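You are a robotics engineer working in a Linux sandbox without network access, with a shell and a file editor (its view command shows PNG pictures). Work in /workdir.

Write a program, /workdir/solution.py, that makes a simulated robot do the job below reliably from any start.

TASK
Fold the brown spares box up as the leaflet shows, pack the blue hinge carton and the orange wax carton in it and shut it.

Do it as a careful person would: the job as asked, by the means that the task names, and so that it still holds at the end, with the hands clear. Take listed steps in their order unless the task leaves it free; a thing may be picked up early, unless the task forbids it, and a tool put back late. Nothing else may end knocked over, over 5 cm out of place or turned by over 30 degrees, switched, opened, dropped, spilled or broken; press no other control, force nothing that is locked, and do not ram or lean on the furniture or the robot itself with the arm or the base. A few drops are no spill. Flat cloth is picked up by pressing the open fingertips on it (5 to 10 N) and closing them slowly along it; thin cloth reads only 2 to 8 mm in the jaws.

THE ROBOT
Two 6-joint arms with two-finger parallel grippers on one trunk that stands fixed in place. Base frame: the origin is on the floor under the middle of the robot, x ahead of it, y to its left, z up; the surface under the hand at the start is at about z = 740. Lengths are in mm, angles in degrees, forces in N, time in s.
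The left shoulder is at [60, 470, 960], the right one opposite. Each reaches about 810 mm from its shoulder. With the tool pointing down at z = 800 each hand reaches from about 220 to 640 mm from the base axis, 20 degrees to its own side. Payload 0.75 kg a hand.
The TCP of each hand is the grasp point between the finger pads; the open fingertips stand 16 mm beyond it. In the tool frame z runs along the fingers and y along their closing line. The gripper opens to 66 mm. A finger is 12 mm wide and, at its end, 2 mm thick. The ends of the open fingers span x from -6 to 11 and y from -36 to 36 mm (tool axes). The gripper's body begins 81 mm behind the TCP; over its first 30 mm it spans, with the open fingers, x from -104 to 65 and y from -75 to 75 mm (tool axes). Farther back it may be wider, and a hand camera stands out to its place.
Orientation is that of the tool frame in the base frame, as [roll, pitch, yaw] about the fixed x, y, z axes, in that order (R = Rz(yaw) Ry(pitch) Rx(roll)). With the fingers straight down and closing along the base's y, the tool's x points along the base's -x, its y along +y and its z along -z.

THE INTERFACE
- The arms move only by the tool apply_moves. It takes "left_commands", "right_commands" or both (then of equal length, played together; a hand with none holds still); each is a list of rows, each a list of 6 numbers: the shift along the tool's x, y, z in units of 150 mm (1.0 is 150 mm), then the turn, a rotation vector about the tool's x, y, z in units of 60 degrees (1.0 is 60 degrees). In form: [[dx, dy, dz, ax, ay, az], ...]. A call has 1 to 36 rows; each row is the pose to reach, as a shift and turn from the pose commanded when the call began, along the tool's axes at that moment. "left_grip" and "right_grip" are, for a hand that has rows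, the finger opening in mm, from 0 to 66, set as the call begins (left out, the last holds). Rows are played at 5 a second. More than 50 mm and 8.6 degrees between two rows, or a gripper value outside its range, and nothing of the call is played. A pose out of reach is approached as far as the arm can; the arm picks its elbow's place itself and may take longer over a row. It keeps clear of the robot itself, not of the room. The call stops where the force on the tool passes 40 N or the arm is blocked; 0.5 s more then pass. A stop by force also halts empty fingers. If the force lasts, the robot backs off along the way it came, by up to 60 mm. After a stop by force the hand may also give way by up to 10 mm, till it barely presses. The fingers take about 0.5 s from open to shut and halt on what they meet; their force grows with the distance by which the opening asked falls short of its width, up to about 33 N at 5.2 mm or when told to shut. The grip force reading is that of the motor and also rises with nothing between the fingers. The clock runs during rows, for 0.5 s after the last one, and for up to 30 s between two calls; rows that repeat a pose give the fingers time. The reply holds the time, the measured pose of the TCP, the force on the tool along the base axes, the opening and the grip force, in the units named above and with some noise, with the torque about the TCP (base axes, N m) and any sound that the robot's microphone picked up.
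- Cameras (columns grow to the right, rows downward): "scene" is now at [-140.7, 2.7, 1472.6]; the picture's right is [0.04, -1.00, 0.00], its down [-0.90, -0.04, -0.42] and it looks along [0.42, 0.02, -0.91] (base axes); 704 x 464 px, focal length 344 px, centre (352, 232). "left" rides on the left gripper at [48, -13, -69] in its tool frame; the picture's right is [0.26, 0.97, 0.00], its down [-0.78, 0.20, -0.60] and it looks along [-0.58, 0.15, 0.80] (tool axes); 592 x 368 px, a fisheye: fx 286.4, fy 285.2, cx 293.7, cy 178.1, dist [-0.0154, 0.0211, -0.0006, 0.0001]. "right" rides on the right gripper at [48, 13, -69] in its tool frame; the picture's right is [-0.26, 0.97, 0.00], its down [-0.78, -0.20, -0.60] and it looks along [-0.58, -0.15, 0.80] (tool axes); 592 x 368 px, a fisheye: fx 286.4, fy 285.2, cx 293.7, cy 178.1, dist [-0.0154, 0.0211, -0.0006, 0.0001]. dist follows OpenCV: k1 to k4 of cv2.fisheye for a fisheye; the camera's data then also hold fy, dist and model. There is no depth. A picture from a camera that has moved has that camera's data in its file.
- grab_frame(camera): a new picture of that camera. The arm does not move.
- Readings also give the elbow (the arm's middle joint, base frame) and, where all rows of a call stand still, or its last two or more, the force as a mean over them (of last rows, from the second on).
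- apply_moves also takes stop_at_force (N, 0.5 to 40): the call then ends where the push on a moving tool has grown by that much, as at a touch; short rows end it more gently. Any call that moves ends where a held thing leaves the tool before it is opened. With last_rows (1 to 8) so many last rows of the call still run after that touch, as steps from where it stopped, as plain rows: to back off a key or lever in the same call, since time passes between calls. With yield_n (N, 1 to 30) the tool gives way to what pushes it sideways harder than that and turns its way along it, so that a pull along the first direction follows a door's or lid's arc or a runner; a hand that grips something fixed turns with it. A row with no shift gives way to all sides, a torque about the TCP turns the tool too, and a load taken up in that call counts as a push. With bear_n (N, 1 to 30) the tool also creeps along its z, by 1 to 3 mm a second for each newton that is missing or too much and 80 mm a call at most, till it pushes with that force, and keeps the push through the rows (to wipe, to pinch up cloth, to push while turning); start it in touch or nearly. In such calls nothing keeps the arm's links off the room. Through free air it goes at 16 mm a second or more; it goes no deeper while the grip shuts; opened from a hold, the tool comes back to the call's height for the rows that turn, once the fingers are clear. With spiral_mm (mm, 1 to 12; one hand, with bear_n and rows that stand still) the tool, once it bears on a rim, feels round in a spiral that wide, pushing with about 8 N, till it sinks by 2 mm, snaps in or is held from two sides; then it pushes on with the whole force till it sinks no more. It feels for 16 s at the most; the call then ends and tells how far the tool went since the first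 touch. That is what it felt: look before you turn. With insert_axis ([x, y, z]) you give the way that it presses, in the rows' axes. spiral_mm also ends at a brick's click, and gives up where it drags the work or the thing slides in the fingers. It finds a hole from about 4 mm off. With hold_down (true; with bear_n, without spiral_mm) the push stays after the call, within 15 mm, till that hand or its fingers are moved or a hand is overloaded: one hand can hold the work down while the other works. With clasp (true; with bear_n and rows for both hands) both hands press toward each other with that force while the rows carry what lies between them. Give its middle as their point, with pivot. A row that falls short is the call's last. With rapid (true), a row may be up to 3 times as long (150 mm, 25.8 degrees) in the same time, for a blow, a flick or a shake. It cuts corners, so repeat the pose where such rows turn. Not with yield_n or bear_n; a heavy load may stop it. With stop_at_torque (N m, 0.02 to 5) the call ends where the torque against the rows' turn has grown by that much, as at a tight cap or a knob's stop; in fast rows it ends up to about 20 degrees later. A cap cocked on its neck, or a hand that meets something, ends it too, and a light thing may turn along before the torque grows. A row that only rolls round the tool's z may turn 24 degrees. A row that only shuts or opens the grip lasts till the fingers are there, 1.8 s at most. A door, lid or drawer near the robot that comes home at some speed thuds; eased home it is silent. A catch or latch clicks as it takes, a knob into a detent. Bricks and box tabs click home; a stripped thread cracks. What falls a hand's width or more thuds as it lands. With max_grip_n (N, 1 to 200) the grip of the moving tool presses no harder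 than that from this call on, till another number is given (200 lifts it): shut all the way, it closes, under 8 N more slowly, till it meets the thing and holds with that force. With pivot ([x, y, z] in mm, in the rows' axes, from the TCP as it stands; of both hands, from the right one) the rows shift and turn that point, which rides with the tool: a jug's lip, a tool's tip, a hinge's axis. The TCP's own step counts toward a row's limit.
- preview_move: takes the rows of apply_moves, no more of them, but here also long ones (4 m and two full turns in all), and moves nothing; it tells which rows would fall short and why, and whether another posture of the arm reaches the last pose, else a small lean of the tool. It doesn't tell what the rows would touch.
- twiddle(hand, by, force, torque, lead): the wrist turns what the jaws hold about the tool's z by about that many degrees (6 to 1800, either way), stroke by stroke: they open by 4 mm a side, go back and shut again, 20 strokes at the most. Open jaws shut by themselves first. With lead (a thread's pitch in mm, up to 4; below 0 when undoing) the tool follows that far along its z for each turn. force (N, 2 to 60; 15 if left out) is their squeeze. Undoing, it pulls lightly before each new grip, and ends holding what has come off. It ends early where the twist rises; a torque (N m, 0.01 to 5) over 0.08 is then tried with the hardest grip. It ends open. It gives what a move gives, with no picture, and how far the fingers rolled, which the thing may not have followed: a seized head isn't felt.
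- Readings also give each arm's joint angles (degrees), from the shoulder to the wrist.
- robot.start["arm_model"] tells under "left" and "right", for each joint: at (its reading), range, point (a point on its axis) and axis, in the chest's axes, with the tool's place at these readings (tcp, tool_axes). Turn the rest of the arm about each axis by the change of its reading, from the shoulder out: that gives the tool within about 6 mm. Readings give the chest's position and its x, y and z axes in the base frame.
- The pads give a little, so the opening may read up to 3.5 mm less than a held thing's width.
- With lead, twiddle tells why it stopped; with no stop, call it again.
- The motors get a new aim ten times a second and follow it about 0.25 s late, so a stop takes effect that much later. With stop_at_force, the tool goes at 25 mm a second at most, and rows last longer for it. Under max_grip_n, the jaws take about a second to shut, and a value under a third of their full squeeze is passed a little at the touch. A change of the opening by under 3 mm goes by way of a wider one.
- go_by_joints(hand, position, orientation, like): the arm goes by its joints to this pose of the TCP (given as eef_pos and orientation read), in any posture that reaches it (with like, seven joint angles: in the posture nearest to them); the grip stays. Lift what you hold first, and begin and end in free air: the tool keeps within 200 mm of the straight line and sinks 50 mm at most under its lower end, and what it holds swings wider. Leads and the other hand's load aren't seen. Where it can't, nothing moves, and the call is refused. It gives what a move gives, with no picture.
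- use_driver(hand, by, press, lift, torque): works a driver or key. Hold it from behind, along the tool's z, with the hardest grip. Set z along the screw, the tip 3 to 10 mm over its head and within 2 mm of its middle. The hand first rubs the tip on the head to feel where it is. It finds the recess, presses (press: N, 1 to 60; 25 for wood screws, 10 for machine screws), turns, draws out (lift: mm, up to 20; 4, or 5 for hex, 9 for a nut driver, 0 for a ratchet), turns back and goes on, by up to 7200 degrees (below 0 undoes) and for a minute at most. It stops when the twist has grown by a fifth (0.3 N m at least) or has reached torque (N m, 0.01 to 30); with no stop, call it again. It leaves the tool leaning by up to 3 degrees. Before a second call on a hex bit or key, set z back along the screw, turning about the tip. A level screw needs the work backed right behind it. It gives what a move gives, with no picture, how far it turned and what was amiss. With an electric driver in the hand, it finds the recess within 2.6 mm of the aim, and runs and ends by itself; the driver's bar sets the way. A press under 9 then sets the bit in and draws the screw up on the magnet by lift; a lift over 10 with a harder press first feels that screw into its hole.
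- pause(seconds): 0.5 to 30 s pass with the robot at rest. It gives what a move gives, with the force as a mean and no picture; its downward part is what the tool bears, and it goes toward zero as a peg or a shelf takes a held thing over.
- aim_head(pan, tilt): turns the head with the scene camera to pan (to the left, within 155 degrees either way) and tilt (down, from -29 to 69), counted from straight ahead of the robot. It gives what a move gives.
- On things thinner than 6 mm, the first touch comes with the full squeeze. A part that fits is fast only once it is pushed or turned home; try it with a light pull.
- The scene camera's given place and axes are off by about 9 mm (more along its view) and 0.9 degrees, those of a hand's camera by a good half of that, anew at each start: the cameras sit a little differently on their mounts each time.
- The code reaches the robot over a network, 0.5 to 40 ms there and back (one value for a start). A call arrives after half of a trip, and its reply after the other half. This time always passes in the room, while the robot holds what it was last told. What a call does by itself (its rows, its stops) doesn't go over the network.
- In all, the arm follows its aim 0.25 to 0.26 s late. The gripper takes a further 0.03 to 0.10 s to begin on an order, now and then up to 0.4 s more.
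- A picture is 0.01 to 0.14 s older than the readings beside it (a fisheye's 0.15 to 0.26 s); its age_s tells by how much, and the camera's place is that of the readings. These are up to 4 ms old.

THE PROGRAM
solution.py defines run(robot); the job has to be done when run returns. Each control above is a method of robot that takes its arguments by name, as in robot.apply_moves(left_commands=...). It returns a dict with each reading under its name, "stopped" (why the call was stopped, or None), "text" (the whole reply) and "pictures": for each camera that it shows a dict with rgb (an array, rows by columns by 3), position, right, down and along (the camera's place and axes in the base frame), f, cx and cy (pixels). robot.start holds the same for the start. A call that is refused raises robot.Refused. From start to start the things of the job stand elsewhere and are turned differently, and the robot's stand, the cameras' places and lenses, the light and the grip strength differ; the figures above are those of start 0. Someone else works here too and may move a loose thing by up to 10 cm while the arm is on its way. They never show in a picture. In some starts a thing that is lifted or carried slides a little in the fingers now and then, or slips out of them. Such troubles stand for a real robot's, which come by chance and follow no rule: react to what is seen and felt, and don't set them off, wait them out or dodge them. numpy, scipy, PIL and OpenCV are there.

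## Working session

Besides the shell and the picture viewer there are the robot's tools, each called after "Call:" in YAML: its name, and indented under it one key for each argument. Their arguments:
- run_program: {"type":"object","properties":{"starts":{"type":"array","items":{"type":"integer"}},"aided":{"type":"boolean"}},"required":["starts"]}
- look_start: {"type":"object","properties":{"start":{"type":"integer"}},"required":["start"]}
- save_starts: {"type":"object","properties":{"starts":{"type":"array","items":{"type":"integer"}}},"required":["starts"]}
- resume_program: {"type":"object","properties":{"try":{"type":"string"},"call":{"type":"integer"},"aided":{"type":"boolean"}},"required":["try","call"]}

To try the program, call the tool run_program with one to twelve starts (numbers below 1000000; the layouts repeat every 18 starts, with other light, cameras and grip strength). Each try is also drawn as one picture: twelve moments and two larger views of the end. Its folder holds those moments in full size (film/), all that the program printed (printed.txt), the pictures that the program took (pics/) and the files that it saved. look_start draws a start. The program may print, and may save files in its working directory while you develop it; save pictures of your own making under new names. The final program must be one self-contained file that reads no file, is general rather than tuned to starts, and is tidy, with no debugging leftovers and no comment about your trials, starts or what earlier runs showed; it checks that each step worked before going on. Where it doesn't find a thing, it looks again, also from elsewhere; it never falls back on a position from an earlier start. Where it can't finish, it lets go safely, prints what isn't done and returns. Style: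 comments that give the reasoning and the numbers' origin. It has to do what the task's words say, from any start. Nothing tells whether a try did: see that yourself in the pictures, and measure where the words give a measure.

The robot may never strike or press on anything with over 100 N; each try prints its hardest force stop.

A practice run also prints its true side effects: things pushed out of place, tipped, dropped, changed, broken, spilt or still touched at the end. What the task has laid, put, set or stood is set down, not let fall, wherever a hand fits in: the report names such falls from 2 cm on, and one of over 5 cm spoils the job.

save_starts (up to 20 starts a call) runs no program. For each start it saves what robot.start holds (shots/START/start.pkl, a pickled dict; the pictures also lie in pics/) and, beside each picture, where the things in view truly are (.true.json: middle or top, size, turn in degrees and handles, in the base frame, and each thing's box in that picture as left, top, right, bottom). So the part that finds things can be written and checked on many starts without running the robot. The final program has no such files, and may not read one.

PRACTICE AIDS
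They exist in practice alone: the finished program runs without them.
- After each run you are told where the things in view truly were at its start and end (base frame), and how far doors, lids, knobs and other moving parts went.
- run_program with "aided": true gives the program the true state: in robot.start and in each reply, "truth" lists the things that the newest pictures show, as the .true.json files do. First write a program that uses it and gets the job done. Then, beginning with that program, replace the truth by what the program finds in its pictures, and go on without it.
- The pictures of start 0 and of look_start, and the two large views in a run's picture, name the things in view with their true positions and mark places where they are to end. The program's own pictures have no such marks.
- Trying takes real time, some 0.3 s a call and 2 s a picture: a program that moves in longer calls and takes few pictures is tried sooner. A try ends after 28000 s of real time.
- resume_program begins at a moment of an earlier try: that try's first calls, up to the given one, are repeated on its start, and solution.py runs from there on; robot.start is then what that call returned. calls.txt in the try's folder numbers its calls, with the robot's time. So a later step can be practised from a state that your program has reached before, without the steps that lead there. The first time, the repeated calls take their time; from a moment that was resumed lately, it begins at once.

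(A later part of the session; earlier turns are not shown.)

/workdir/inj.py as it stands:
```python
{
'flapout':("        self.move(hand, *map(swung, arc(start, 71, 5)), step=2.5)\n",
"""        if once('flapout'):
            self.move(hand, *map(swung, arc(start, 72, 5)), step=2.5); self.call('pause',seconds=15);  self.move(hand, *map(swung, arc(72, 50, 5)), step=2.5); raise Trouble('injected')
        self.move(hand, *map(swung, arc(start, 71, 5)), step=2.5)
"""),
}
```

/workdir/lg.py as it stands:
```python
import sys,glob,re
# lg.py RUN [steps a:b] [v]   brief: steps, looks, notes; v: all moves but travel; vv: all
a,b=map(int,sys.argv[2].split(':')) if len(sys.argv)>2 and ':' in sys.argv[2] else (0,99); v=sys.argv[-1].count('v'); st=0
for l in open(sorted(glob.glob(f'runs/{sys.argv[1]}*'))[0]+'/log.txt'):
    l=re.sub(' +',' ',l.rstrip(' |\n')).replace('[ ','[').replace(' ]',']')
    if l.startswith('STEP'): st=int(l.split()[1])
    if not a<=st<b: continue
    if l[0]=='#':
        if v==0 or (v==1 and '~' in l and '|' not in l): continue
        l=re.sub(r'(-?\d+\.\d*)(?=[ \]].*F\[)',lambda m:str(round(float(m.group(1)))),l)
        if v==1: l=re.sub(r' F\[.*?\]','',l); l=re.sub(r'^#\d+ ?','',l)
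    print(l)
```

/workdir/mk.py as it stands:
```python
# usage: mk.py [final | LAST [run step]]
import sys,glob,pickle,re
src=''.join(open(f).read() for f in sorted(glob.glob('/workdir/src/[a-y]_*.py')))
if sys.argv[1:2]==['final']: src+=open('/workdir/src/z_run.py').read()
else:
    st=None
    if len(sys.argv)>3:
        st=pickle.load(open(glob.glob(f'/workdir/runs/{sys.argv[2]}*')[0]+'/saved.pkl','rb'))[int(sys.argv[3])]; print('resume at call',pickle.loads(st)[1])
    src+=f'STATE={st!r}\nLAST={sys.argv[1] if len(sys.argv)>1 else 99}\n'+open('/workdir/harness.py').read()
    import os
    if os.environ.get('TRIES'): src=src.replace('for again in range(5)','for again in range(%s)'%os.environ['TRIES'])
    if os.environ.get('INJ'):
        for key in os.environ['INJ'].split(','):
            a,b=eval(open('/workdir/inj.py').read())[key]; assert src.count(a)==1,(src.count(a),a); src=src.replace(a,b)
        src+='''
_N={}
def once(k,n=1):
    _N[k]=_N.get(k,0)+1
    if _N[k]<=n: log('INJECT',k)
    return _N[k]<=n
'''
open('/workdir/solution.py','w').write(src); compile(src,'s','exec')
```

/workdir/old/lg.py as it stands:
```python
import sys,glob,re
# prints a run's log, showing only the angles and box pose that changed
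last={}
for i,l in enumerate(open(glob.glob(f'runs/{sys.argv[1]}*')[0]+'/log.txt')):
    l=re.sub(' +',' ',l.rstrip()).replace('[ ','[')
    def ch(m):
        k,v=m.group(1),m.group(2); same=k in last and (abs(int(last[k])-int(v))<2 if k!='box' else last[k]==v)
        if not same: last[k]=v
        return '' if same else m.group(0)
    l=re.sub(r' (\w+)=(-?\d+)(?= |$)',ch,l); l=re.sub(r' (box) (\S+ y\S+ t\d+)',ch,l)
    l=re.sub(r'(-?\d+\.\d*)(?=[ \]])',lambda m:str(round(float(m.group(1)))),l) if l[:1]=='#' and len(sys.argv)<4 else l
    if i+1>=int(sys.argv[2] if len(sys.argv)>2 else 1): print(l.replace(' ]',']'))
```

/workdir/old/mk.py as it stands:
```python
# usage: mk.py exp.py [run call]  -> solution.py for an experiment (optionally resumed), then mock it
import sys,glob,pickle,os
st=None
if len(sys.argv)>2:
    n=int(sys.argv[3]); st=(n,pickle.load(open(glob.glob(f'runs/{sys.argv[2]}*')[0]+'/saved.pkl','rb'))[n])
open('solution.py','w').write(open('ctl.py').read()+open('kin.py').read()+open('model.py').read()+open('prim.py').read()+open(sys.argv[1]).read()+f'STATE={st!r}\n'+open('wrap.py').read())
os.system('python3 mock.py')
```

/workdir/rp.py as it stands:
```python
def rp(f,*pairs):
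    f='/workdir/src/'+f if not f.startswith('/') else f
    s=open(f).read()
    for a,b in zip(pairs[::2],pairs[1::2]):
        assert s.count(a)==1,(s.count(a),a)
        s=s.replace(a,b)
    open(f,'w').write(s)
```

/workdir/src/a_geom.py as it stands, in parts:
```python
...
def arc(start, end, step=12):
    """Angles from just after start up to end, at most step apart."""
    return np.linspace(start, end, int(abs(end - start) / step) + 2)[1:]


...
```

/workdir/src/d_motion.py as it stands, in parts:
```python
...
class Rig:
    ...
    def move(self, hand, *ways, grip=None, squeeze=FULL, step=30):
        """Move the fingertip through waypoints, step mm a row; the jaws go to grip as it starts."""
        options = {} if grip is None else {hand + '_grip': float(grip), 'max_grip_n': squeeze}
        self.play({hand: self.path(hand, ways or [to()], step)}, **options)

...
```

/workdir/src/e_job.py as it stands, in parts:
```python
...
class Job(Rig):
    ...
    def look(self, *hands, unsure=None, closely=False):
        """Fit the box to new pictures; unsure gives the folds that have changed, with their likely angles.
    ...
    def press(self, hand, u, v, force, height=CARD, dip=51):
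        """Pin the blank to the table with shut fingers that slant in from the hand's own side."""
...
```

Call:
run_program:
  starts: [13,14,15,17]
  aided: true

```text
start 13: the program ran to its end; ended at 1013 s after 550 calls; force stops 1, the hardest at 40 N; side effects: none; picture: runs/075_start13/film.png
truly, at the start (base frame, mm): brown spares box middle [324.0, 65.0, 741.0], turned -71.0 degrees; blue hinge carton middle [284.0, 465.0, 749.0], turned 26.0 degrees; brown spares box inside top [328.0, 67.0, 743.0], turned -71.0 degrees; orange wax carton middle [300.0, -294.0, 749.0], turned -122.0 degrees; brown spares box left lid wing middle [470.0, 243.0, 741.0], turned to 0.0 degrees (shut 90.0, open 0.0); brown spares box left back ear middle [372.0, 224.0, 741.0], turned to 0.0 degrees (shut 90.0, open 0.0); brown spares box lid middle [508.0, 129.0, 741.0], turned to -0.0 degrees (shut 90.0, open 0.0); brown spares box left inner wall middle [256.0, 263.0, 741.0], turned to 0.0 degrees (shut 90.0, open 0.0); brown spares box left wall top middle [267.0, 231.0, 741.0], turned to 0.0 degrees (shut 90.0, open 0.0); brown spares box tuck flap middle [596.0, 159.0, 741.0], turned to -0.0 degrees (shut 90.0, open 0.0); brown spares box left outer wall middle [279.0, 198.0, 741.0], turned to 0.0 degrees (shut 90.0, open 0.0); brown spares box right front ear middle [277.0, -94.0, 741.0], turned to -0.0 degrees (shut 90.0, open 0.0); brown spares box back wall middle [417.0, 97.0, 741.0], turned to -0.0 degrees (shut 90.0, open 0.0); brown spares box right outer wall middle [370.0, -67.0, 741.0], turned to 0.0 degrees (shut 90.0, open 0.0); brown spares box front wall middle [232.0, 34.0, 741.0], turned to 0.0 degrees (shut 90.0, open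 0.0); brown spares box right wall top middle [381.0, -100.0, 741.0], turned to 0.0 degrees (shut 90.0, open 0.0)
truly, at the end (base frame, mm): brown spares box left wall top middle [383.0, 103.0, 805.0], turned to 81.7 degrees (shut 90.0, open 0.0); brown spares box right wall top middle [384.0, -108.0, 805.0], turned to 83.4 degrees (shut 90.0, open 0.0); brown spares box left outer wall middle [383.0, 106.0, 773.0], turned to 89.6 degrees (shut 90.0, open 0.0); brown spares box right outer wall middle [384.0, -111.0, 773.0], turned to 89.6 degrees (shut 90.0, open 0.0); brown spares box left inner wall middle [383.0, 99.0, 774.0], turned to 97.6 degrees (shut 90.0, open 0.0); brown spares box right inner wall middle [384.0, -104.0, 774.0], turned to 95.9 degrees (shut 90.0, open 0.0); brown spares box lid middle [384.0, -3.0, 802.0], turned to 90.9 degrees (shut 90.0, open 0.0); brown spares box front wall middle [317.0, -3.0, 773.0], turned to 89.1 degrees (shut 90.0, open 0.0)
truly, parts that move: brown spares box left lid wing turns from 90 (shut) to 0 (open) degrees: 0 at the start, 0 to 163.6 on the way, 89.1 at the end; brown spares box left back ear turns from 90 (shut) to 0 (open) degrees: 0 at the start, -76.4 to 147 on the way, 89.6 at the end; brown spares box lid turns from 90 (shut) to 0 (open) degrees: -0 at the start, -14.7 to 90.9 on the way, 90.9 at the end; brown spares box left inner wall turns from 90 (shut) to 0 (open) degrees: 0 at the start, 0 to 109.6 on the way, 97.6 at the end; brown spares box left wall top turns from 90 (shut) to 0 (open) degrees: 0 at the start, -0.7 to 81.7 on the way, 81.7 at the end; brown spares box tuck flap turns from 90 (shut) to 0 (open) degrees: -0 at the start, -0 to 117.5 on the way, 88.7 at the end; brown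 spares box left outer wall turns from 90 (shut) to 0 (open) degrees: 0 at the start, -0.4 to 90.4 on the way, 89.6 at the end; brown spares box right front ear turns from 90 (shut) to 0 (open) degrees: -0 at the start, -65.6 to 147 on the way, 89.6 at the end
Trying to pack the blue hinge carton: stopped in row 3 (left hand): the force on the tool passed its limit at 40 N (the readings are from after the stop); the commanded pose is now the measured one
DONE

start 14: the program ran to its end; ended at 984 s after 517 calls; force stops 0; side effects: none; picture: runs/075_start14/film.png
truly, at the start (base frame, mm): brown spares box middle [295.0, 38.0, 741.0], turned -115.0 degrees; blue hinge carton middle [473.0, 330.0, 749.0], turned 97.0 degrees; brown spares box inside top [299.0, 36.0, 743.0], turned -115.0 degrees; orange wax carton middle [275.0, -303.0, 749.0], turned -147.0 degrees; brown spares box right back ear middle [326.0, -125.0, 741.0], turned to 0.0 degrees (shut 90.0, open 0.0); brown spares box right outer wall middle [236.0, -89.0, 741.0], turned to 0.0 degrees (shut 90.0, open 0.0); brown spares box right wall top middle [222.0, -121.0, 741.0], turned to 0.0 degrees (shut 90.0, open 0.0); brown spares box right lid wing middle [422.0, -154.0, 741.0], turned to 0.0 degrees (shut 90.0, open 0.0); brown spares box right inner wall middle [207.0, -152.0, 741.0], turned to 0.0 degrees (shut 90.0, open 0.0); brown spares box back wall middle [384.0, -4.0, 741.0], turned to -0.0 degrees (shut 90.0, open 0.0); brown spares box left wall top middle [368.0, 196.0, 741.0], turned to 0.0 degrees (shut 90.0, open 0.0); brown spares box left inner wall middle [383.0, 227.0, 741.0], turned to 0.0 degrees (shut 90.0, open 0.0); brown spares box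 left outer wall middle [354.0, 165.0, 741.0], turned to 0.0 degrees (shut 90.0, open 0.0); brown spares box lid middle [472.0, -44.0, 741.0], turned to -0.0 degrees (shut 90.0, open 0.0); brown spares box left front ear middle [264.0, 201.0, 741.0], turned to -0.0 degrees (shut 90.0, open 0.0); brown spares box left back ear middle [439.0, 119.0, 741.0], turned to 0.0 degrees (shut 90.0, open 0.0)
truly, at the end (base frame, mm): brown spares box left wall top middle [381.0, 103.0, 805.0], turned to 81.5 degrees (shut 90.0, open 0.0); brown spares box right wall top middle [378.0, -108.0, 805.0], turned to 80.3 degrees (shut 90.0, open 0.0); brown spares box left outer wall middle [381.0, 106.0, 773.0], turned to 89.6 degrees (shut 90.0, open 0.0); brown spares box right outer wall middle [378.0, -111.0, 773.0], turned to 89.6 degrees (shut 90.0, open 0.0); brown spares box left inner wall middle [381.0, 99.0, 774.0], turned to 97.7 degrees (shut 90.0, open 0.0); brown spares box right inner wall middle [378.0, -104.0, 775.0], turned to 98.9 degrees (shut 90.0, open 0.0); brown spares box lid middle [380.0, -3.0, 802.0], turned to 90.9 degrees (shut 90.0, open 0.0); brown spares box front wall middle [312.0, -2.0, 773.0], turned to 89.1 degrees (shut 90.0, open 0.0)
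truly, parts that move: brown spares box right back ear turns from 90 (shut) to 0 (open) degrees: 0 at the start, -77.3 to 143.6 on the way, 89.6 at the end; brown spares box right outer wall turns from 90 (shut) to 0 (open) degrees: 0 at the start, -2.7 to 90.4 on the way, 89.6 at the end; brown spares box right wall top turns from 90 (shut) to 0 (open) degrees: 0 at the start, -1 to 80.3 on the way, 80.3 at the end; brown spares box right lid wing turns from 90 (shut) to 0 (open) degrees: 0 at the start, -17.3 to 163 on the way, 89.1 at the end; brown spares box right inner wall turns from 90 (shut) to 0 (open) degrees: 0 at the start, 0 to 110.2 on the way, 98.9 at the end; brown spares box back wall turns from 90 (shut) to 0 (open) degrees: -0 at the start, -0 to 161.9 on the way, 91.2 at the end; brown spares box left wall top turns from 90 (shut) to 0 (open) degrees: 0 at the start, -1.1 to 81.6 on the way, 81.5 at the end; brown spares box left inner wall turns from 90 (shut) to 0 (open) degrees: 0 at the start, 0 to 110.7 on the way, 97.7 at the end
DONE

start 15: the program ran to its end; ended at 949 s after 500 calls; force stops 0; side effects: none; picture: runs/075_start15/film.png
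truly, at the start (base frame, mm): brown spares box middle [292.0, 29.0, 741.0], turned -96.0 degrees; blue hinge carton middle [303.0, 360.0, 749.0], turned -152.0 degrees; brown spares box inside top [296.0, 29.0, 743.0], turned -96.0 degrees; orange wax carton middle [298.0, -305.0, 749.0], turned -57.0 degrees; brown spares box right back ear middle [373.0, -115.0, 741.0], turned to 0.0 degrees (shut 90.0, open 0.0); brown spares box right outer wall middle [277.0, -110.0, 741.0], turned to 0.0 degrees (shut 90.0, open 0.0); brown spares box right wall top middle [273.0, -145.0, 741.0], turned to 0.0 degrees (shut 90.0, open 0.0); brown spares box right inner wall middle [269.0, -179.0, 741.0], turned to 0.0 degrees (shut 90.0, open 0.0); brown spares box back wall middle [390.0, 18.0, 741.0], turned to -0.0 degrees (shut 90.0, open 0.0); brown spares box right lid wing middle [474.0, -112.0, 741.0], turned to 0.0 degrees (shut 90.0, open 0.0); brown spares box right front ear middle [181.0, -94.0, 741.0], turned to -0.0 degrees (shut 90.0, open 0.0); brown spares box lid middle [486.0, 8.0, 741.0], turned to -0.0 degrees (shut 90.0, open 0.0); brown spares box front wall middle [195.0, 40.0, 741.0], turned to 0.0 degrees (shut 90.0, open 0.0); brown spares box left outer wall middle [308.0, 168.0, 741.0], turned to 0.0 degrees (shut 90.0, open 0.0); brown spares box left wall top middle [312.0, 203.0, 741.0], turned to 0.0 degrees (shut 90.0, open 0.0); brown spares box left inner wall middle [315.0, 237.0, 741.0], turned to 0.0 degrees (shut 90.0, open 0.0)
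truly, at the end (base frame, mm): brown spares box left wall top middle [384.0, 109.0, 805.0], turned to 81.5 degrees (shut 90.0, open 0.0); brown spares box right wall top middle [382.0, -101.0, 805.0], turned to 80.6 degrees (shut 90.0, open 0.0); brown spares box left outer wall middle [384.0, 112.0, 773.0], turned to 89.6 degrees (shut 90.0, open 0.0); brown spares box left inner wall middle [383.0, 105.0, 774.0], turned to 97.8 degrees (shut 90.0, open 0.0); brown spares box right outer wall middle [382.0, -105.0, 773.0], turned to 89.6 degrees (shut 90.0, open 0.0); brown spares box right inner wall middle [382.0, -98.0, 775.0], turned to 98.6 degrees (shut 90.0, open 0.0); brown spares box lid middle [383.0, 4.0, 802.0], turned to 90.8 degrees (shut 90.0, open 0.0); brown spares box front wall middle [316.0, 4.0, 773.0], turned to 89.1 degrees (shut 90.0, open 0.0)
truly, parts that move: brown spares box right back ear turns from 90 (shut) to 0 (open) degrees: 0 at the start, -76.9 to 146.7 on the way, 89.6 at the end; brown spares box right outer wall turns from 90 (shut) to 0 (open) degrees: 0 at the start, -3.2 to 90.4 on the way, 89.6 at the end; brown spares box right wall top turns from 90 (shut) to 0 (open) degrees: 0 at the start, -0.7 to 98.7 on the way, 80.6 at the end; brown spares box right inner wall turns from 90 (shut) to 0 (open) degrees: 0 at the start, 0 to 110.7 on the way, 98.6 at the end; brown spares box back wall turns from 90 (shut) to 0 (open) degrees: -0 at the start, -0.1 to 161.8 on the way, 91.2 at the end; brown spares box right lid wing turns from 90 (shut) to 0 (open) degrees: 0 at the start, -16.2 to 158.4 on the way, 89.1 at the end; brown spares box right front ear turns from 90 (shut) to 0 (open) degrees: -0 at the start, -68.4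 to 147.2 on the way, 89.6 at the end; brown spares box lid turns from 90 (shut) to 0 (open) degrees: -0 at the start, -15.3 to 90.9 on the way, 90.8 at the end
DONE

start 17: the program ran to its end; ended at 1109 s after 591 calls; force stops 0; side effects: none; picture: runs/075_start17/film.png
truly, at the start (base frame, mm): brown spares box middle [322.0, -34.0, 741.0], turned -116.0 degrees; blue hinge carton middle [385.0, 331.0, 749.0], turned -161.0 degrees; brown spares box inside top [326.0, -36.0, 743.0], turned -116.0 degrees; orange wax carton middle [401.0, -324.0, 749.0], turned -158.0 degrees; brown spares box left inner wall middle [414.0, 154.0, 741.0], turned to 0.0 degrees (shut 90.0, open 0.0); brown spares box left wall top middle [399.0, 124.0, 741.0], turned to 0.0 degrees (shut 90.0, open 0.0); brown spares box left outer wall middle [383.0, 92.0, 741.0], turned to 0.0 degrees (shut 90.0, open 0.0); brown spares box left front ear middle [294.0, 130.0, 741.0], turned to -0.0 degrees (shut 90.0, open 0.0); brown spares box left back ear middle [468.0, 45.0, 741.0], turned to 0.0 degrees (shut 90.0, open 0.0); brown spares box right back ear middle [351.0, -197.0, 741.0], turned to 0.0 degrees (shut 90.0, open 0.0); brown spares box right outer wall middle [261.0, -160.0, 741.0], turned to 0.0 degrees (shut 90.0, open 0.0); brown spares box right wall top middle [246.0, -191.0, 741.0], turned to 0.0 degrees (shut 90.0, open 0.0); brown spares box back wall middle [411.0, -77.0, 741.0], turned to -0.0 degrees (shut 90.0, open 0.0); brown spares box front wall middle [234.0, 9.0, 741.0], turned to 0.0 degrees (shut 90.0, open 0.0); brown spares box right inner wall middle [231.0, -222.0, 741.0], turned to 0.0 degrees (shut 90.0, open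 0.0); brown spares box right lid wing middle [446.0, -228.0, 741.0], turned to 0.0 degrees (shut 90.0, open 0.0)
truly, at the end (base frame, mm): brown spares box left wall top middle [367.0, 150.0, 805.0], turned to 81.0 degrees (shut 90.0, open 0.0); brown spares box left outer wall middle [367.0, 153.0, 773.0], turned to 89.6 degrees (shut 90.0, open 0.0); brown spares box left lid wing middle [366.0, 142.0, 779.0], turned to 89.1 degrees (shut 90.0, open 0.0); brown spares box left inner wall middle [367.0, 146.0, 775.0], turned to 98.2 degrees (shut 90.0, open 0.0); brown spares box right wall top middle [356.0, -60.0, 805.0], turned to 81.6 degrees (shut 90.0, open 0.0); brown spares box lid middle [362.0, 45.0, 802.0], turned to 90.8 degrees (shut 90.0, open 0.0); brown spares box right outer wall middle [356.0, -63.0, 773.0], turned to 89.6 degrees (shut 90.0, open 0.0); brown spares box right inner wall middle [356.0, -56.0, 774.0], turned to 97.7 degrees (shut 90.0, open 0.0); brown spares box front wall middle [295.0, 49.0, 773.0], turned to 89.1 degrees (shut 90.0, open 0.0); spares box leaflet middle [749.0, -130.0, 873.0], turned -106.0 degrees
truly, parts that move: brown spares box left inner wall turns from 90 (shut) to 0 (open) degrees: 0 at the start, 0 to 110.3 on the way, 98.2 at the end; brown spares box left wall top turns from 90 (shut) to 0 (open) degrees: 0 at the start, -0.9 to 81 on the way, 81 at the end; brown spares box left outer wall turns from 90 (shut) to 0 (open) degrees: 0 at the start, -0.6 to 90.4 on the way, 89.6 at the end; brown spares box left front ear turns from 90 (shut) to 0 (open) degrees: -0 at the start, -65.5 to 147.5 on the way, 89.6 at the end; brown spares box left back ear turns from 90 (shut) to 0 (open) degrees: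 0 at the start, -43.9 to 145.2 on the way, 89.6 at the end; brown spares box right back ear turns from 90 (shut) to 0 (open) degrees: 0 at the start, -77.3 to 145 on the way, 89.6 at the end; brown spares box right outer wall turns from 90 (shut) to 0 (open) degrees: 0 at the start, -2.1 to 90.4 on the way, 89.6 at the end; brown spares box right wall top turns from 90 (shut) to 0 (open) degrees: 0 at the start, -0.6 to 97.9 on the way, 81.6 at the end
Trying to pack the blue hinge carton: stopped in row 15 (left hand): the held thing left the tool; the commanded pose is now the measured one
Trying to shut the lid: the lid fold stands at only 3 degrees
DONE
```

```bash
cd /workdir; python3 lg.py 075_start13 14:15 v | cut -c1-200; echo; python3 lg.py 075_start17 14:15 v | cut -c1-200;  python3 lg.py 075_start17 19:20 v | cut -c1-200
```

```text
STEP 14 pack the blue hinge carton after call 360 t=650
let_go:6 R[-67 -61 30] e[0 -1 -2] w2.1/23 | lt=82
let_go:7 R[-101 -90 99] e[2 1 0] w30.1/0
CARTON blue 79 [327.3 441.8 86.3] ([326.0, 434.0, 749.0], -91.0, 0) ['0.92']
~pick:7 L[-86 443 95] e[1 0 0] w65.8/0 | yaw=1
CARTON blue 80 [324.8 439.6 89.3] ([326.0, 434.0, 749.0], -91.0, 0) ['0.95']
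STOP 371 stopped in row 3 (left hand): the force on the tool passed its limit at 40 N (the readings
pick:13 L[-89 440 19] e[0 -1 14] w65.8/0
PRINT Trying to pack the blue hinge carton: stopped in row 3 (left hand): the force on the tool passed its limit at 40 N (the readings are from after the stop); the commanded pose is now the measured 
BYJ 372 left back_off
back_off:14 L[-89 439 19] e[0 0 0] w66.1/0
back_off:15 L[-89 441 108] e[0 1 -2] w65.8/0
BYJ 376 right back_off
back_off:14 R[-89 -291 190] e[0 0 0] w66.1/0
back_off:15 R[-89 -291 190] e[0 0 0] w66.1/0
LOOK24 #384 [428. 1.2 1.7] err [2.6 5.2 0.4]
CARTON blue 84 [276.8 428.7 90.] ([276.0, 421.0, 749.0], -90.0, 0) ['0.96']
CARTON blue 85 [275. 425.4 90.6] ([276.0, 421.0, 749.0], -90.0, 0) ['0.97']
pick:13 L[-141 430 5] e[0 1 0] w65.8/0
pick:14 L[-142 429 4] e[-2 1 -1] w51.4/18
CARTON blue 86 [272.5 428.1 90.4] ([274.0, 421.0, 749.0], -90.0, 0) ['0.98']
SEAT [1.9 -0.9 4.2]
pick:17 L[-144 430 18] e[-3 1 -1] w51.4/18
carry:4 L[-91 443 18] e[0 0 -1] w51.4/18
set_down:3 L[-90 443 4] e[1 0 0] w51.4/18
set_down:7 L[-90 443 4] e[1 0 0] w59.5/0
set_down:8 L[-116 444 102] e[0 1 -2] w59.5/0
CARTON blue 87 [324. 439. 89.4] ([325.0, 435.0, 749.0], -91.0, 0) ['0.94']
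pick:13 L[-91 440 7] e[0 -1 2] w66.1/0
pick:14 L[-91 440 6] e[-1 0 1] w51.4/18
CARTON blue 88 [322.3 438.3 91.1] ([324.0, 435.0, 749.0], -91.0, 0) ['0.97']
SEAT [-1.5 1. 5.7]
pick:17 L[-92 441 19] e[-2 0 0] w51.4/18
LOOK25 #411 [427.4 1.5 1.8] err [2. 5.2 0.5]
carry:4 L[-30 184 19] e[0 -1 0] w51.4/17
LOOK26 #415 [427.3 1.2 2.] err [2. 4.9 0.6]
CARTON blue 91 [394.9 185.3 -0.1] ([389.0, 178.0, 762.0], 2.0, 3) ['0.96']
SEAT [1.5 -1.4 5.4]
pack:24 L[4 35 20] e[2 2 -2] w51.4/17
set_down:3 L[5 35 10] e[2 2 1] w51.4/18
set_down:7 L[4 37 6] e[1 4 -3] w59.5/0
set_down:8 L[-22 33 108] e[1 -1 -1] w59.5/0
CARTON blue 93 [430.7 33.5 0.5] ([427.0, 30.0, 752.0], 2.0, 0) ['0.92']
CARTON blue 93 [431.6 35. 2.4] ([427.0, 30.0, 752.0], 2.0, 0) ['0.90']

STEP 14 pack the blue hinge carton after call 350 t=650
let_go:6 R[-67 -63 31] e[1 -2 -1] w1.8/33 | lt=81
let_go:7 R[-102 -90 99] e[0 2 0] w29.8/0
CARTON blue 76 [325.2 441.7 88.2] ([321.0, 439.0, 749.0], 90.0, 0) ['0.94']
CARTON blue 77 [326.1 438.9 89.1] ([321.0, 439.0, 749.0], 90.0, 0) ['0.95']
pick:13 L[-100 438 5] e[0 -1 0] w66.0/0
pick:14 L[-100 439 3] e[0 0 -2] w51.4/19
CARTON blue 78 [328. 437.1 90.7] ([322.0, 439.0, 749.0], 90.0, 0) ['0.99']
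SEAT [0.6 -1.9 3.5]
pick:17 L[-100 438 17] e[0 -1 -2] w51.4/19
LOOK22 #366 [429.1 0.7 0.6] err [1.4 0.2 0.]
STOP 367 stopped in row 15 (left hand): the held thing left the tool; the commanded pose is now the
carry:4 L[-78 360 17] e[-48 175 -2] w30.1/0
PRINT Trying to pack the blue hinge carton: stopped in row 15 (left hand): the held thing left the tool; the commanded pose is now the measured one
BYJ 368 left back_off
back_off:14 L[-78 360 17] e[0 0 0] w46.0/0
back_off:15 L[-79 360 109] e[0 0 -1] w46.0/0
BYJ 372 right back_off
back_off:14 R[-83 -290 189] e[0 0 0] w65.8/0
back_off:15 R[-83 -290 189] e[0 0 0] w65.8/0
LOOK23 #380 [429.7 0.2 0.3] err [1.8 -0.4 -0.2]
CARTON blue 83 [360.3 345.2 21.7] ([357.0, 342.0, 749.0], 22.0, 0) ['0.95']
CARTON blue 84 [360. 342.3 22.6] ([357.0, 342.0, 749.0], 22.0, 0) ['0.98']
pick:13 L[-69 342 4] e[-1 0 -1] w66.0/0
pick:14 L[-68 342 4] e[0 0 -1] w51.4/20
CARTON blue 85 [359.2 340.3 22.4] ([357.0, 342.0, 749.0], 23.0, 0) ['0.99']
SEAT [1.2 -1.2 3.9]
pick:17 L[-70 343 17] e[-2 0 -2] w51.4/20
carry:4 L[-102 440 18] e[0 -1 -1] w51.4/20
set_down:3 L[-102 441 8] e[1 0 4] w51.8/21
set_down:7 L[-105 442 3] e[-2 1 -1] w59.5/0
set_down:8 L[-127 439 103] e[1 -1 -1] w59.5/0
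CARTON blue 86 [323.8 438.5 89.4] ([320.0, 438.0, 749.0], -89.0, 0) ['0.97']
pick:13 L[-103 439 6] e[0 0 0] w65.5/0
pick:14 L[-103 439 4] e[0 0 0] w51.4/20
CARTON blue 87 [326.5 435.5 90.] ([319.0, 438.0, 750.0], -89.0, 0) ['0.99']
SEAT [1.2 -2.7 5.]
pick:17 L[-106 439 18] e[-3 0 -1] w51.4/20
LOOK24 #407 [428.9 0.7 0.6] err [1.2 0.1 0.]
carry:4 L[-31 185 17] e[-1 0 -2] w51.4/19
LOOK25 #411 [428.9 0.5 0.7] err [1.2 -0.1 0.1]
CARTON blue 90 [397.9 186.1 0.5] ([392.0, 184.0, 762.0], 1.0, 1) ['0.98']
SEAT [0.1 -1.3 3.7]
pack:24 L[5 36 21] e[2 2 -1] w51.4/19
set_down:3 L[5 36 8] e[3 2 1] w51.4/20
set_down:7 L[5 37 5] e[2 3 -2] w59.4/0
set_down:8 L[-22 32 108] e[0 -2 1] w59.4/0
CARTON blue 92 [432.8 35.9 0.] ([430.0, 37.0, 752.0], 1.0, 0) ['0.90']
CARTON blue 92 [433.7 37.1 0.4] ([430.0, 37.0, 752.0], 1.0, 0) ['0.91']
STEP 19 shut the lid after call 514 t=929
let_go:6 R[-68 -31 30] e[1 -1 -2] w1.8/33
let_go:7 R[-103 -58 99] e[0 2 0] w29.8/0
LOOK35 #523 [377.6 4.1 1.4] err [2. 0.8 0.1] lid=-1/-0 flap=56/55
tuck_flap:19 R[52 -14 224] e[-3 1 -1] w43.8/0
tuck_flap:21 R[-20 -13 148] e[-2 2 -2] w47.7/1 | back=91 lid=27 flap=115
LOOK36 #529 [375.9 3.6 1.] err [3.9 1.6 -0.] lid=25/25 flap=122/126
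tuck_flap:35 R[-4 -17 101] e[12 -4 8] w45.4/4 | x=332 y=-0 yaw=-1 lid=36 flap=113
tuck_flap:38 R[-1 -14 107] e[17 0 21] w45.8/5 | x=324 yaw=2 lid=20
tuck_flap:41 R[3 -14 108] e[20 0 23] w51.8/6 | x=322 yaw=3 lid=13 flap=110
tuck_flap:41 R[4 -13 110] e[21 1 24] w59.5/6 | x=318 y=-4 yaw=6 lid=6 flap=107
LOOK37 #537 [318.3 -3.2 4.4] err [0.9 0.6 -1.1] lid=3/6 flap=107/107
PRINT Trying to shut the lid: the lid fold stands at only 3 degrees
BYJ 538 left back_off
back_off:14 L[55 290 191] e[0 0 0] w66.0/0
back_off:15 L[55 290 191] e[0 0 0] w66.0/0
BYJ 542 right back_off
back_off:14 R[33 -6 109] e[0 0 0] w66.0/0 | x=322 yaw=8 lid=10 flap=101
back_off:15 R[1 -159 235] e[1 0 0] w66.0/0 | y=-6 flap=66
LOOK38 #550 [323.8 -5.5 8.1] err [2.8 0.1 0.1] lid=9/12 flap=63/66
~hover:3 L[-103 60 99] e[-2 0 0] w43.9/0 | x=324 y=-14 yaw=8 lid=16 flap=72
LOOK39 #556 [323.7 -14.2 8.9] err [-0.5 -0.6 0.4] back=97/91 lid=7/16 flap=63/72
clamp_front:12 L[-67 30 32] e[0 0 0] w43.9/0 | x=329 y=-12 yaw=7 lid=12 flap=76
clamp_front:13 L[-65 30 32] e[2 0 0] w1.9/33 | x=322 yaw=8
drag:8 L[-4 46 31] e[0 0 -2] w1.8/33 | x=377 y=5 yaw=0
clamp_front:20 L[-67 30 31] e[-1 0 -2] w1.8/33
let_go:6 L[-67 30 31] e[-1 0 -2] w1.8/34
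let_go:7 L[-102 59 97] e[-1 -1 -3] w29.8/0 | x=340 y=29 yaw=16 lid=6 flap=53
~stand_by:7 L[-29 289 190] e[1 -1 0] w65.8/0 | x=374 y=48 yaw=-1 lid=12 flap=64
LOOK40 #569 [377.2 48.1 -1.2] err [2.8 0.3 -0.4] lid=10/12 flap=62/64
tuck_flap:19 R[6 -13 212] e[-2 2 -1] w43.9/0
tuck_flap:21 R[-20 -15 143] e[-1 0 -7] w44.4/1 | lid=28 flap=122
LOOK41 #575 [376. 48.5 -1.4] err [1.6 0.7 -0.6] lid=29/29 flap=124/124
tuck_flap:35 R[-11 -16 89] e[1 -1 -3] w44.4/2 | x=368 yaw=-2 lid=70 flap=133
tuck_flap:38 R[-11 -16 91] e[4 0 6] w44.7/4 | flap=131
tuck_flap:41 R[-11 -15 88] e[3 0 3] w51.3/5 | flap=120
tuck_flap:41 R[-11 -15 85] e[4 0 1] w58.5/1 | lid=74 flap=102
LOOK42 #583 [369.7 49.2 -2.4] err [1.9 1.8 -0.3] lid=73/74 flap=104/102
shut_lid:17 R[-15 -19 64] e[9 -4 0] w58.2/0 | x=362 y=45 yaw=-3 lid=91 lw=89 flap=89
shut_lid:19 R[-22 -15 156] e[2 0 1] w58.3/0
LOOK43 #591 [364. 45.3 -2.9] err [2.5 0.1 0.1] lid=88/91 lw=90/89 rw=86/92
PRINT DONE
```

```bash
cd /workdir && python3 - <<'E'
from rp import rp
rp('e_job.py',"""        if lid <= 25:
            self.look('left', unsure={'lid': 26, 'flap': 118})
""","",
"""        if lid > 25:                                # the push on the flap would then slide the box away
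            self.press('left', -35, 106, 12, height=66, dip=25)
""","""        # The creases take more force than the light box needs to slide, so it is pinned by its left wall.
        self.press('left', -35, 106, 12, height=66, dip=25)
""")
E
for r in 13 14 15; do python3 lg.py 075_start$r 17:20 v | grep -v -E "let_go|clamp_front" | cut -c1-170; done; python3 mock.py 99 3 | tail -1; python3 mk.py 99 066_start3 19
```

```text
STEP 17 fold the right wing after call 477 t=839
fold_wing:18 R[90 -137 115] e[-1 2 -1] w56.0/0
fold_wing:20 R[22 -126 110] e[-4 3 -1] w55.6/0 | x=373 y=-3 yaw=-1 lid=4 back=91 front=91 rw=54
fold_wing:20 R[26 -99 117] e[0 0 -1] w55.6/0 | x=376 y=0 yaw=1 lid=-2 rw=90
fold_wing:20 R[41 -69 118] e[4 -1 0] w56.3/0 | x=379 y=3 yaw=2 lid=-4 rw=129
STOP 483 stopped in row 4 (right hand): the held thing left the tool; the commanded pose is now the
BYJ 483 left go_on
BYJ 484 right go_on
fold_wing:22 R[65 -71 124] e[2 -4 -1] w14.7/2 | x=376 y=1 yaw=1 lid=-1 back=89 rw=156
fold_wing:23 R[48 -65 126] e[0 2 1] w65.5/0 | rw=95
fold_wing:24 R[49 -188 151] e[0 -1 1] w65.5/0 | rw=91
LOOK32 #492 [378.7 6.8 1.2] err [2.9 5.8 0.2] back=87/89 lid=1/-1 rw=91/91
STEP 18 fold the left wing after call 492 t=864
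LOOK33 #501 [377.9 2.9 0.4] err [2.1 5.3 -0.1]
LOOK34 #507 [379.3 3.5 0.7] err [2.7 5.9 0.3] lid=-1/-2 lw=1/-0
fold_wing:18 L[84 138 116] e[-2 -2 0] w56.0/0
fold_wing:20 L[21 126 111] e[-6 -3 -1] w55.6/0 | tilt=3 lw=52 lid=7 back=91
fold_wing:20 L[23 97 117] e[-3 -2 -1] w56.0/0 | tilt=1 lw=95 lid=-3
fold_wing:20 L[39 70 119] e[2 1 1] w56.3/1 | yaw=0 lw=137
fold_wing:22 L[64 69 123] e[0 2 -2] w11.9/3 | lw=164 lid=1 back=88
fold_wing:23 L[49 67 124] e[0 0 -1] w66.1/0 | lw=94
fold_wing:24 L[50 186 149] e[1 -1 -1] w66.1/0 | lw=87
LOOK35 #519 [379.5 3.4 0.3] err [2.2 6.5 0.2] back=88/88 lid=0/0 lw=89/87
STEP 19 shut the lid after call 519 t=918
LOOK36 #528 [378.9 2.2 0.5] err [2.1 6. 0.5] lid=1/0 flap=55/55
tuck_flap:19 R[52 -13 222] e[-2 2 -3] w44.1/0
tuck_flap:21 R[-23 -14 147] e[-4 1 -4] w44.4/2 | lid=29 flap=117 back=91
LOOK37 #534 [378.6 2.6 -0.1] err [1.8 6.4 -0.1] lid=29/29 flap=118/118
tuck_flap:35 R[-17 -13 92] e[0 0 -1] w43.0/4 | x=382 lid=72 flap=111
tuck_flap:38 R[-19 -15 87] e[1 -1 1] w44.4/1 | x=384 lid=76 flap=101
tuck_flap:41 R[-17 -15 85] e[3 -2 -1] w50.8/1
tuck_flap:41 R[-17 -16 84] e[3 -2 -2] w58.1/1 | lid=78
LOOK38 #542 [386. 2. 0.8] err [2.6 4.8 0.5] lid=76/78 flap=101/100
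shut_lid:17 R[-26 -16 64] e[-2 -1 0] w56.7/0 | lw=89 lid=91 flap=89 front=89
shut_lid:19 R[-23 -16 155] e[1 -1 1] w57.7/0
LOOK39 #550 [385.9 3.3 1.1] err [2.4 5.9 0.8] lid=88/91 lw=90/89 rw=90/91
PRINT DONE
STEP 17 fold the right wing after call 443 t=805
fold_wing:18 R[87 -138 116] e[-2 1 0] w56.0/0
fold_wing:20 R[20 -126 108] e[-4 3 -1] w55.7/0 | x=375 yaw=-2 rw=56 back=91 lid=7
fold_wing:20 R[23 -97 116] e[-1 2 0] w55.9/0 | x=377 y=-2 yaw=-1 rw=93 lid=0
fold_wing:20 R[37 -68 117] e[2 1 1] w56.2/1 | y=0 yaw=0 rw=134 lid=-2
fold_wing:22 R[63 -69 120] e[2 -2 -4] w10.8/2 | rw=163 lid=-0
fold_wing:23 R[47 -65 126] e[1 2 1] w66.0/0 | rw=97
fold_wing:24 R[48 -185 151] e[2 2 2] w66.0/0 | rw=87
LOOK29 #455 [378.6 6.4 1.1] err [1.4 6.2 1.1] back=90/90 lid=1/-0 rw=89/87
STEP 18 fold the left wing after call 455 t=828
LOOK30 #464 [378.3 2.8 0.] err [0.9 5.4 0.3]
LOOK31 #470 [378.6 3.4 0.8] err [1.3 6.2 1.2] lid=2/0 lw=0/0
fold_wing:18 L[78 138 117] e[-2 -1 -1] w55.9/0
fold_wing:20 L[20 125 110] e[-5 -4 0] w55.5/0 | tilt=2 lid=8 front=91 lw=55
fold_wing:20 L[22 97 117] e[-2 -3 0] w56.0/0 | lid=-3 lw=94
fold_wing:20 L[36 69 117] e[1 0 1] w56.1/1 | yaw=-1 tilt=0 lw=136
fold_wing:22 L[62 68 122] e[0 1 -2] w12.8/1 | back=88 lid=1 lw=162
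fold_wing:23 L[46 65 125] e[-1 -2 0] w66.0/0 | lw=93
fold_wing:24 L[47 187 150] e[0 0 0] w66.0/0 | lw=88
LOOK32 #482 [378.4 3.9 0.6] err [1.2 7. 1.2] back=88/88 lid=2/0 lw=89/88
STEP 19 shut the lid after call 482 t=881
LOOK33 #491 [378. 3.1 0.6] err [0.8 6.1 1.2] lid=1/0 flap=55/56
tuck_flap:19 R[51 -14 224] e[-2 1 -1] w43.9/0
tuck_flap:21 R[-19 -14 148] e[-1 2 -2] w44.2/1 | back=91 lid=27 flap=117
LOOK34 #497 [377.2 3.5 -0.3] err [-0. 6.5 0.4] lid=26/27 flap=120/117
tuck_flap:35 R[-18 -13 93] e[0 1 -1] w44.7/3 | x=379 rw=89 lid=72 flap=114
STOP 500 stopped in row 9 (right hand): the held thing left the tool; the commanded pose is now the
BYJ 500 left go_on
BYJ 501 right go_on
tuck_flap:38 R[-21 -13 85] e[-1 0 -2] w43.9/1 | lid=77 flap=100
tuck_flap:41 R[-19 -14 84] e[1 -1 -2] w49.9/1
tuck_flap:41 R[-19 -15 85] e[1 -2 -2] w58.1/0
LOOK35 #509 [379.7 3.7 -0.3] err [0.3 6.7 0.5] lid=76/77 flap=102/100
shut_lid:17 R[-24 -17 63] e[0 -2 -1] w57.2/0 | lid=91 front=89 flap=89
shut_lid:19 R[-23 -16 154] e[1 -1 0] w57.9/0
LOOK36 #517 [380.8 3.6 0.3] err [1.3 6.2 1.] lid=86/91 lw=90/89 rw=89/89
PRINT DONE
STEP 17 fold the right wing after call 429 t=773
fold_wing:18 R[89 -137 115] e[-2 2 -1] w56.1/0
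fold_wing:20 R[20 -126 110] e[-6 3 -1] w55.5/0 | x=375 y=1 yaw=-2 tilt=2 back=91 rw=55 lid=4
fold_wing:20 R[25 -98 117] e[0 2 0] w55.8/0 | x=378 y=6 yaw=0 tilt=0 rw=92 lid=-1
fold_wing:20 R[41 -68 120] e[5 0 3] w56.4/0 | x=381 y=8 yaw=2 rw=132 lid=-3
fold_wing:22 R[64 -71 121] e[2 -4 -4] w12.9/3 | x=379 y=6 yaw=1 back=88 rw=158 lid=0
fold_wing:23 R[47 -66 125] e[-1 1 0] w66.0/0 | rw=89 lid=-1
fold_wing:24 R[48 -190 148] e[0 -2 -2] w66.0/0 | rw=83
LOOK28 #441 [377.6 7.1 0.7] err [-1. 1.3 0.4] back=88/88 lid=1/-1 rw=84/83
STEP 18 fold the left wing after call 441 t=794
LOOK29 #450 [377.3 4.4 -0.1] err [-1.3 1.2 -0.3]
LOOK30 #456 [379.2 5. 0.9] err [-0.4 1.6 0.6] lid=-0/-1 lw=-4/-0
fold_wing:18 L[84 137 115] e[-1 -2 -1] w56.1/0
fold_wing:20 L[22 125 111] e[-5 -4 0] w55.5/0 | tilt=3 back=91 lid=7 lw=52
fold_wing:20 L[24 97 117] e[-2 -2 -1] w56.1/0 | tilt=1 lid=-2 lw=93
fold_wing:20 L[39 69 118] e[1 0 0] w56.4/0 | yaw=-0 lw=137
fold_wing:22 L[64 68 122] e[0 1 -3] w12.9/2 | back=88 lid=1 lw=160
fold_wing:23 L[48 66 124] e[0 -1 -1] w66.0/0 | lw=92
fold_wing:24 L[51 188 152] e[2 0 2] w66.0/0 | lw=86
LOOK31 #468 [379.6 4.2 0.6] err [-0. 2.2 0.7] back=88/88 lid=2/0 lw=87/86
STEP 19 shut the lid after call 468 t=850
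LOOK32 #477 [378.5 3.5 0.2] err [-1.3 1.1 0.7] lid=1/0 flap=52/55
tuck_flap:19 R[49 -13 224] e[-4 2 -2] w44.1/0
tuck_flap:21 R[-20 -14 145] e[-2 1 -5] w45.0/2 | back=91 lid=28 flap=120
LOOK33 #484 [378.6 4. -0.3] err [-1.2 1.6 0.2] lid=28/29 flap=121/120
tuck_flap:35 R[-16 -14 90] e[0 0 -3] w45.3/3 | x=381 rw=89 lid=72 lw=89
tuck_flap:38 R[-17 -14 89] e[2 0 3] w45.9/4 | lid=74 flap=110
tuck_flap:41 R[-16 -14 86] e[3 0 0] w50.1/1 | lid=77 flap=101
tuck_flap:41 R[-14 -16 85] e[4 -2 -1] w58.5/1
LOOK34 #492 [381.4 5.5 -0.1] err [-1. 2.1 0.2] lid=76/77 flap=101/100
shut_lid:17 R[-20 -19 65] e[4 -4 0] w57.3/0 | lid=91 front=89 flap=89
shut_lid:19 R[-22 -16 156] e[2 0 2] w58.2/0 | x=383
LOOK35 #500 [381.9 5.6 -0.1] err [-1. 1.8 0.4] lid=87/91 lw=90/89 rw=90/89
PRINT DONE
layout 3 459 calls 112 pics 911 s
resume at call 459
```

```bash
cd /workdir && python3 - <<'E'
from rp import rp
rp('e_job.py',"self.move(hand, *map(at, arc(begin, begin + 45)))","self.move(hand, *map(at, arc(begin, begin + 45, 5)))")
E
python3 mock.py 99 17 | tail -1; python3 mk.py 99 075_start17 17
```

```text
layout 17 460 calls 112 pics 928 s
resume at call 473
```

Call:
resume_program:
  try: "075_start17"
  call: 473
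  aided: true

```text
start 17: the program ran to its end; ended at 1024 s after 73 calls; force stops 0; side effects: none; picture: runs/076_start17/film.png
truly, at the start (base frame, mm): brown spares box middle [322.0, -34.0, 741.0], turned -116.0 degrees; blue hinge carton middle [385.0, 331.0, 749.0], turned -161.0 degrees; brown spares box inside top [326.0, -36.0, 743.0], turned -116.0 degrees; orange wax carton middle [401.0, -324.0, 749.0], turned -158.0 degrees; brown spares box left inner wall middle [414.0, 154.0, 741.0], turned to 0.0 degrees (shut 90.0, open 0.0); brown spares box left wall top middle [399.0, 124.0, 741.0], turned to 0.0 degrees (shut 90.0, open 0.0); brown spares box left outer wall middle [383.0, 92.0, 741.0], turned to 0.0 degrees (shut 90.0, open 0.0); brown spares box left front ear middle [294.0, 130.0, 741.0], turned to -0.0 degrees (shut 90.0, open 0.0); brown spares box left back ear middle [468.0, 45.0, 741.0], turned to 0.0 degrees (shut 90.0, open 0.0); brown spares box right back ear middle [351.0, -197.0, 741.0], turned to 0.0 degrees (shut 90.0, open 0.0); brown spares box right outer wall middle [261.0, -160.0, 741.0], turned to 0.0 degrees (shut 90.0, open 0.0); brown spares box right wall top middle [246.0, -191.0, 741.0], turned to 0.0 degrees (shut 90.0, open 0.0); brown spares box back wall middle [411.0, -77.0, 741.0], turned to -0.0 degrees (shut 90.0, open 0.0); brown spares box front wall middle [234.0, 9.0, 741.0], turned to 0.0 degrees (shut 90.0, open 0.0); brown spares box right inner wall middle [231.0, -222.0, 741.0], turned to 0.0 degrees (shut 90.0, open 0.0); brown spares box right lid wing middle [446.0, -228.0, 741.0], turned to 0.0 degrees (shut 90.0, open 0.0)
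truly, at the end (base frame, mm): brown spares box right wall top middle [367.0, -105.0, 805.0], turned to 81.6 degrees (shut 90.0, open 0.0); brown spares box left wall top middle [371.0, 106.0, 805.0], turned to 81.2 degrees (shut 90.0, open 0.0); brown spares box right outer wall middle [367.0, -108.0, 773.0], turned to 89.6 degrees (shut 90.0, open 0.0); brown spares box left outer wall middle [371.0, 109.0, 773.0], turned to 89.6 degrees (shut 90.0, open 0.0); brown spares box right inner wall middle [367.0, -101.0, 774.0], turned to 97.7 degrees (shut 90.0, open 0.0); brown spares box left inner wall middle [371.0, 102.0, 775.0], turned to 98.1 degrees (shut 90.0, open 0.0); brown spares box lid middle [369.0, 0.0, 802.0], turned to 90.8 degrees (shut 90.0, open 0.0); brown spares box front wall middle [302.0, 2.0, 773.0], turned to 89.1 degrees (shut 90.0, open 0.0); spares box leaflet middle [749.0, -130.0, 873.0], turned -106.0 degrees
truly, parts that move: brown spares box left inner wall turns from 90 (shut) to 0 (open) degrees: 0 at the start, 0 to 110.3 on the way, 98.1 at the end; brown spares box left wall top turns from 90 (shut) to 0 (open) degrees: 0 at the start, -0.9 to 98.7 on the way, 81.2 at the end; brown spares box left outer wall turns from 90 (shut) to 0 (open) degrees: 0 at the start, -0.6 to 90.4 on the way, 89.6 at the end; brown spares box left front ear turns from 90 (shut) to 0 (open) degrees: -0 at the start, -65.5 to 147.5 on the way, 89.6 at the end; brown spares box left back ear turns from 90 (shut) to 0 (open) degrees: 0 at the start, -77.3 to 145.2 on the way, 89.6 at the end; brown spares box right back ear turns from 90 (shut) to 0 (open) degrees: 0 at the start, -77.3 to 145 on the way, 89.6 at the end; brown spares box right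 outer wall turns from 90 (shut) to 0 (open) degrees: 0 at the start, -2.1 to 90.4 on the way, 89.6 at the end; brown spares box right wall top turns from 90 (shut) to 0 (open) degrees: 0 at the start, -0.6 to 97.9 on the way, 81.6 at the end
DONE
```

```bash
cd /workdir && python3 lg.py 076 17:20 v | grep -v -E "let_go|clamp_front"| cut -c1-200
```

```text
STEP 17 fold the right wing after call 473 t=851
~fold_wing:17 R[101 -188 115] e[0 0 0] w55.9/0 | x=377 y=4 yaw=1 front=90 lfe=90 li=98 rw=-5 lt=81 lo=90 lbe=90 back=86 ri=98 rt=82 rbe=90 ro=90
fold_wing:18 R[89 -137 115] e[-2 3 0] w55.9/0
fold_wing:20 R[19 -125 109] e[-6 3 -1] w55.6/0 | x=374 y=1 yaw=-1 rw=57 lid=7
fold_wing:20 R[23 -98 116] e[-1 1 0] w55.9/0 | x=376 y=5 yaw=1 rw=93 lid=0
fold_wing:20 R[38 -68 117] e[3 0 1] w56.2/0 | y=7 yaw=2 rw=134 lid=-2 flap=56
STOP 479 stopped in row 4 (right hand): the held thing left the tool; the commanded pose is now the
BYJ 479 left go_on
BYJ 480 right go_on
fold_wing:22 R[63 -70 121] e[1 -3 -4] w12.0/1 | yaw=2 rw=162 lid=0
fold_wing:23 R[46 -66 125] e[-1 1 0] w66.0/0 | rw=97
fold_wing:24 R[48 -188 150] e[2 -2 0] w66.0/0 | rw=92 back=90
LOOK0 #488 [378.9 5.9 1.2] err [2.3 0.1 -0.6] back=90/90 lid=0/0 rw=91/92
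STEP 18 fold the left wing after call 488 t=876
LOOK1 #497 [378.2 5. 1.5] err [1.5 -0.1 -0.3]
LOOK2 #503 [378.7 5.8 2.2] err [2.1 0.8 0.4] lid=1/0 lw=1/-0
fold_wing:18 L[81 137 117] e[-1 -2 0] w55.8/0
fold_wing:20 L[19 125 110] e[-6 -4 0] w55.5/0 | tilt=2 lid=9 lw=56
fold_wing:20 L[21 97 116] e[-4 -2 -1] w55.8/0 | lid=-1 lw=94
fold_wing:20 L[37 68 117] e[1 -1 0] w55.9/1 | tilt=0 lid=-3 lw=137
fold_wing:22 L[62 68 122] e[-1 1 -3] w12.2/1 | lid=1 lw=164
fold_wing:23 L[48 66 126] e[0 -1 1] w65.8/0 | lw=96
fold_wing:24 L[48 186 151] e[1 -1 1] w65.8/0 | lw=86
LOOK3 #515 [379.1 6.2 1.8] err [2.5 1.2 -0.] back=89/89 lid=-0/-0 lw=87/86
STEP 19 shut the lid after call 515 t=933
LOOK4 #524 [378.3 5.4 1.7] err [1.9 0.6 -0.1] lid=-0/-0 flap=55/55
press:10 L[-31 106 67] e[4 0 1] w0.0/26
tuck_flap:19 R[50 -14 223] e[-2 1 -2] w43.9/0
tuck_flap:21 R[-17 -16 145] e[2 -1 -5] w42.8/5 | lid=26 flap=124
tuck_flap:33 R[-15 -17 90] e[0 -2 -2] w44.5/3 | x=373 y=2 yaw=-0 lid=71 flap=127 lw=89
tuck_flap:36 R[-17 -15 86] e[1 0 0] w45.0/5 | lid=74 flap=122
tuck_flap:39 R[-15 -16 86] e[2 0 0] w51.1/4 | flap=109
tuck_flap:39 R[-13 -16 86] e[4 -1 1] w58.3/1 | flap=102
LOOK5 #538 [375.4 3.1 -0.3] err [2.6 1.1 0.2] lid=73/75 flap=105/102
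shut_lid:17 R[-19 -18 64] e[5 -3 0] w58.0/0 | x=369 y=0 lid=91 flap=89
shut_lid:19 R[-22 -15 156] e[2 0 1] w58.0/0
LOOK6 #546 [371.9 1.5 -1.1] err [2.7 0.9 -0.] lid=87/91 lw=90/89 rw=90/92
PRINT DONE
```

```bash
cd /workdir; python3 mock.py 99 1 4 6 8 | grep -E "layout|Try|Error|gave"; python3 mk.py 99
```

```text
layout 1 477 calls 117 pics 954 s
layout 4 459 calls 112 pics 928 s
layout 6 476 calls 117 pics 947 s
layout 8 458 calls 112 pics 924 s
```

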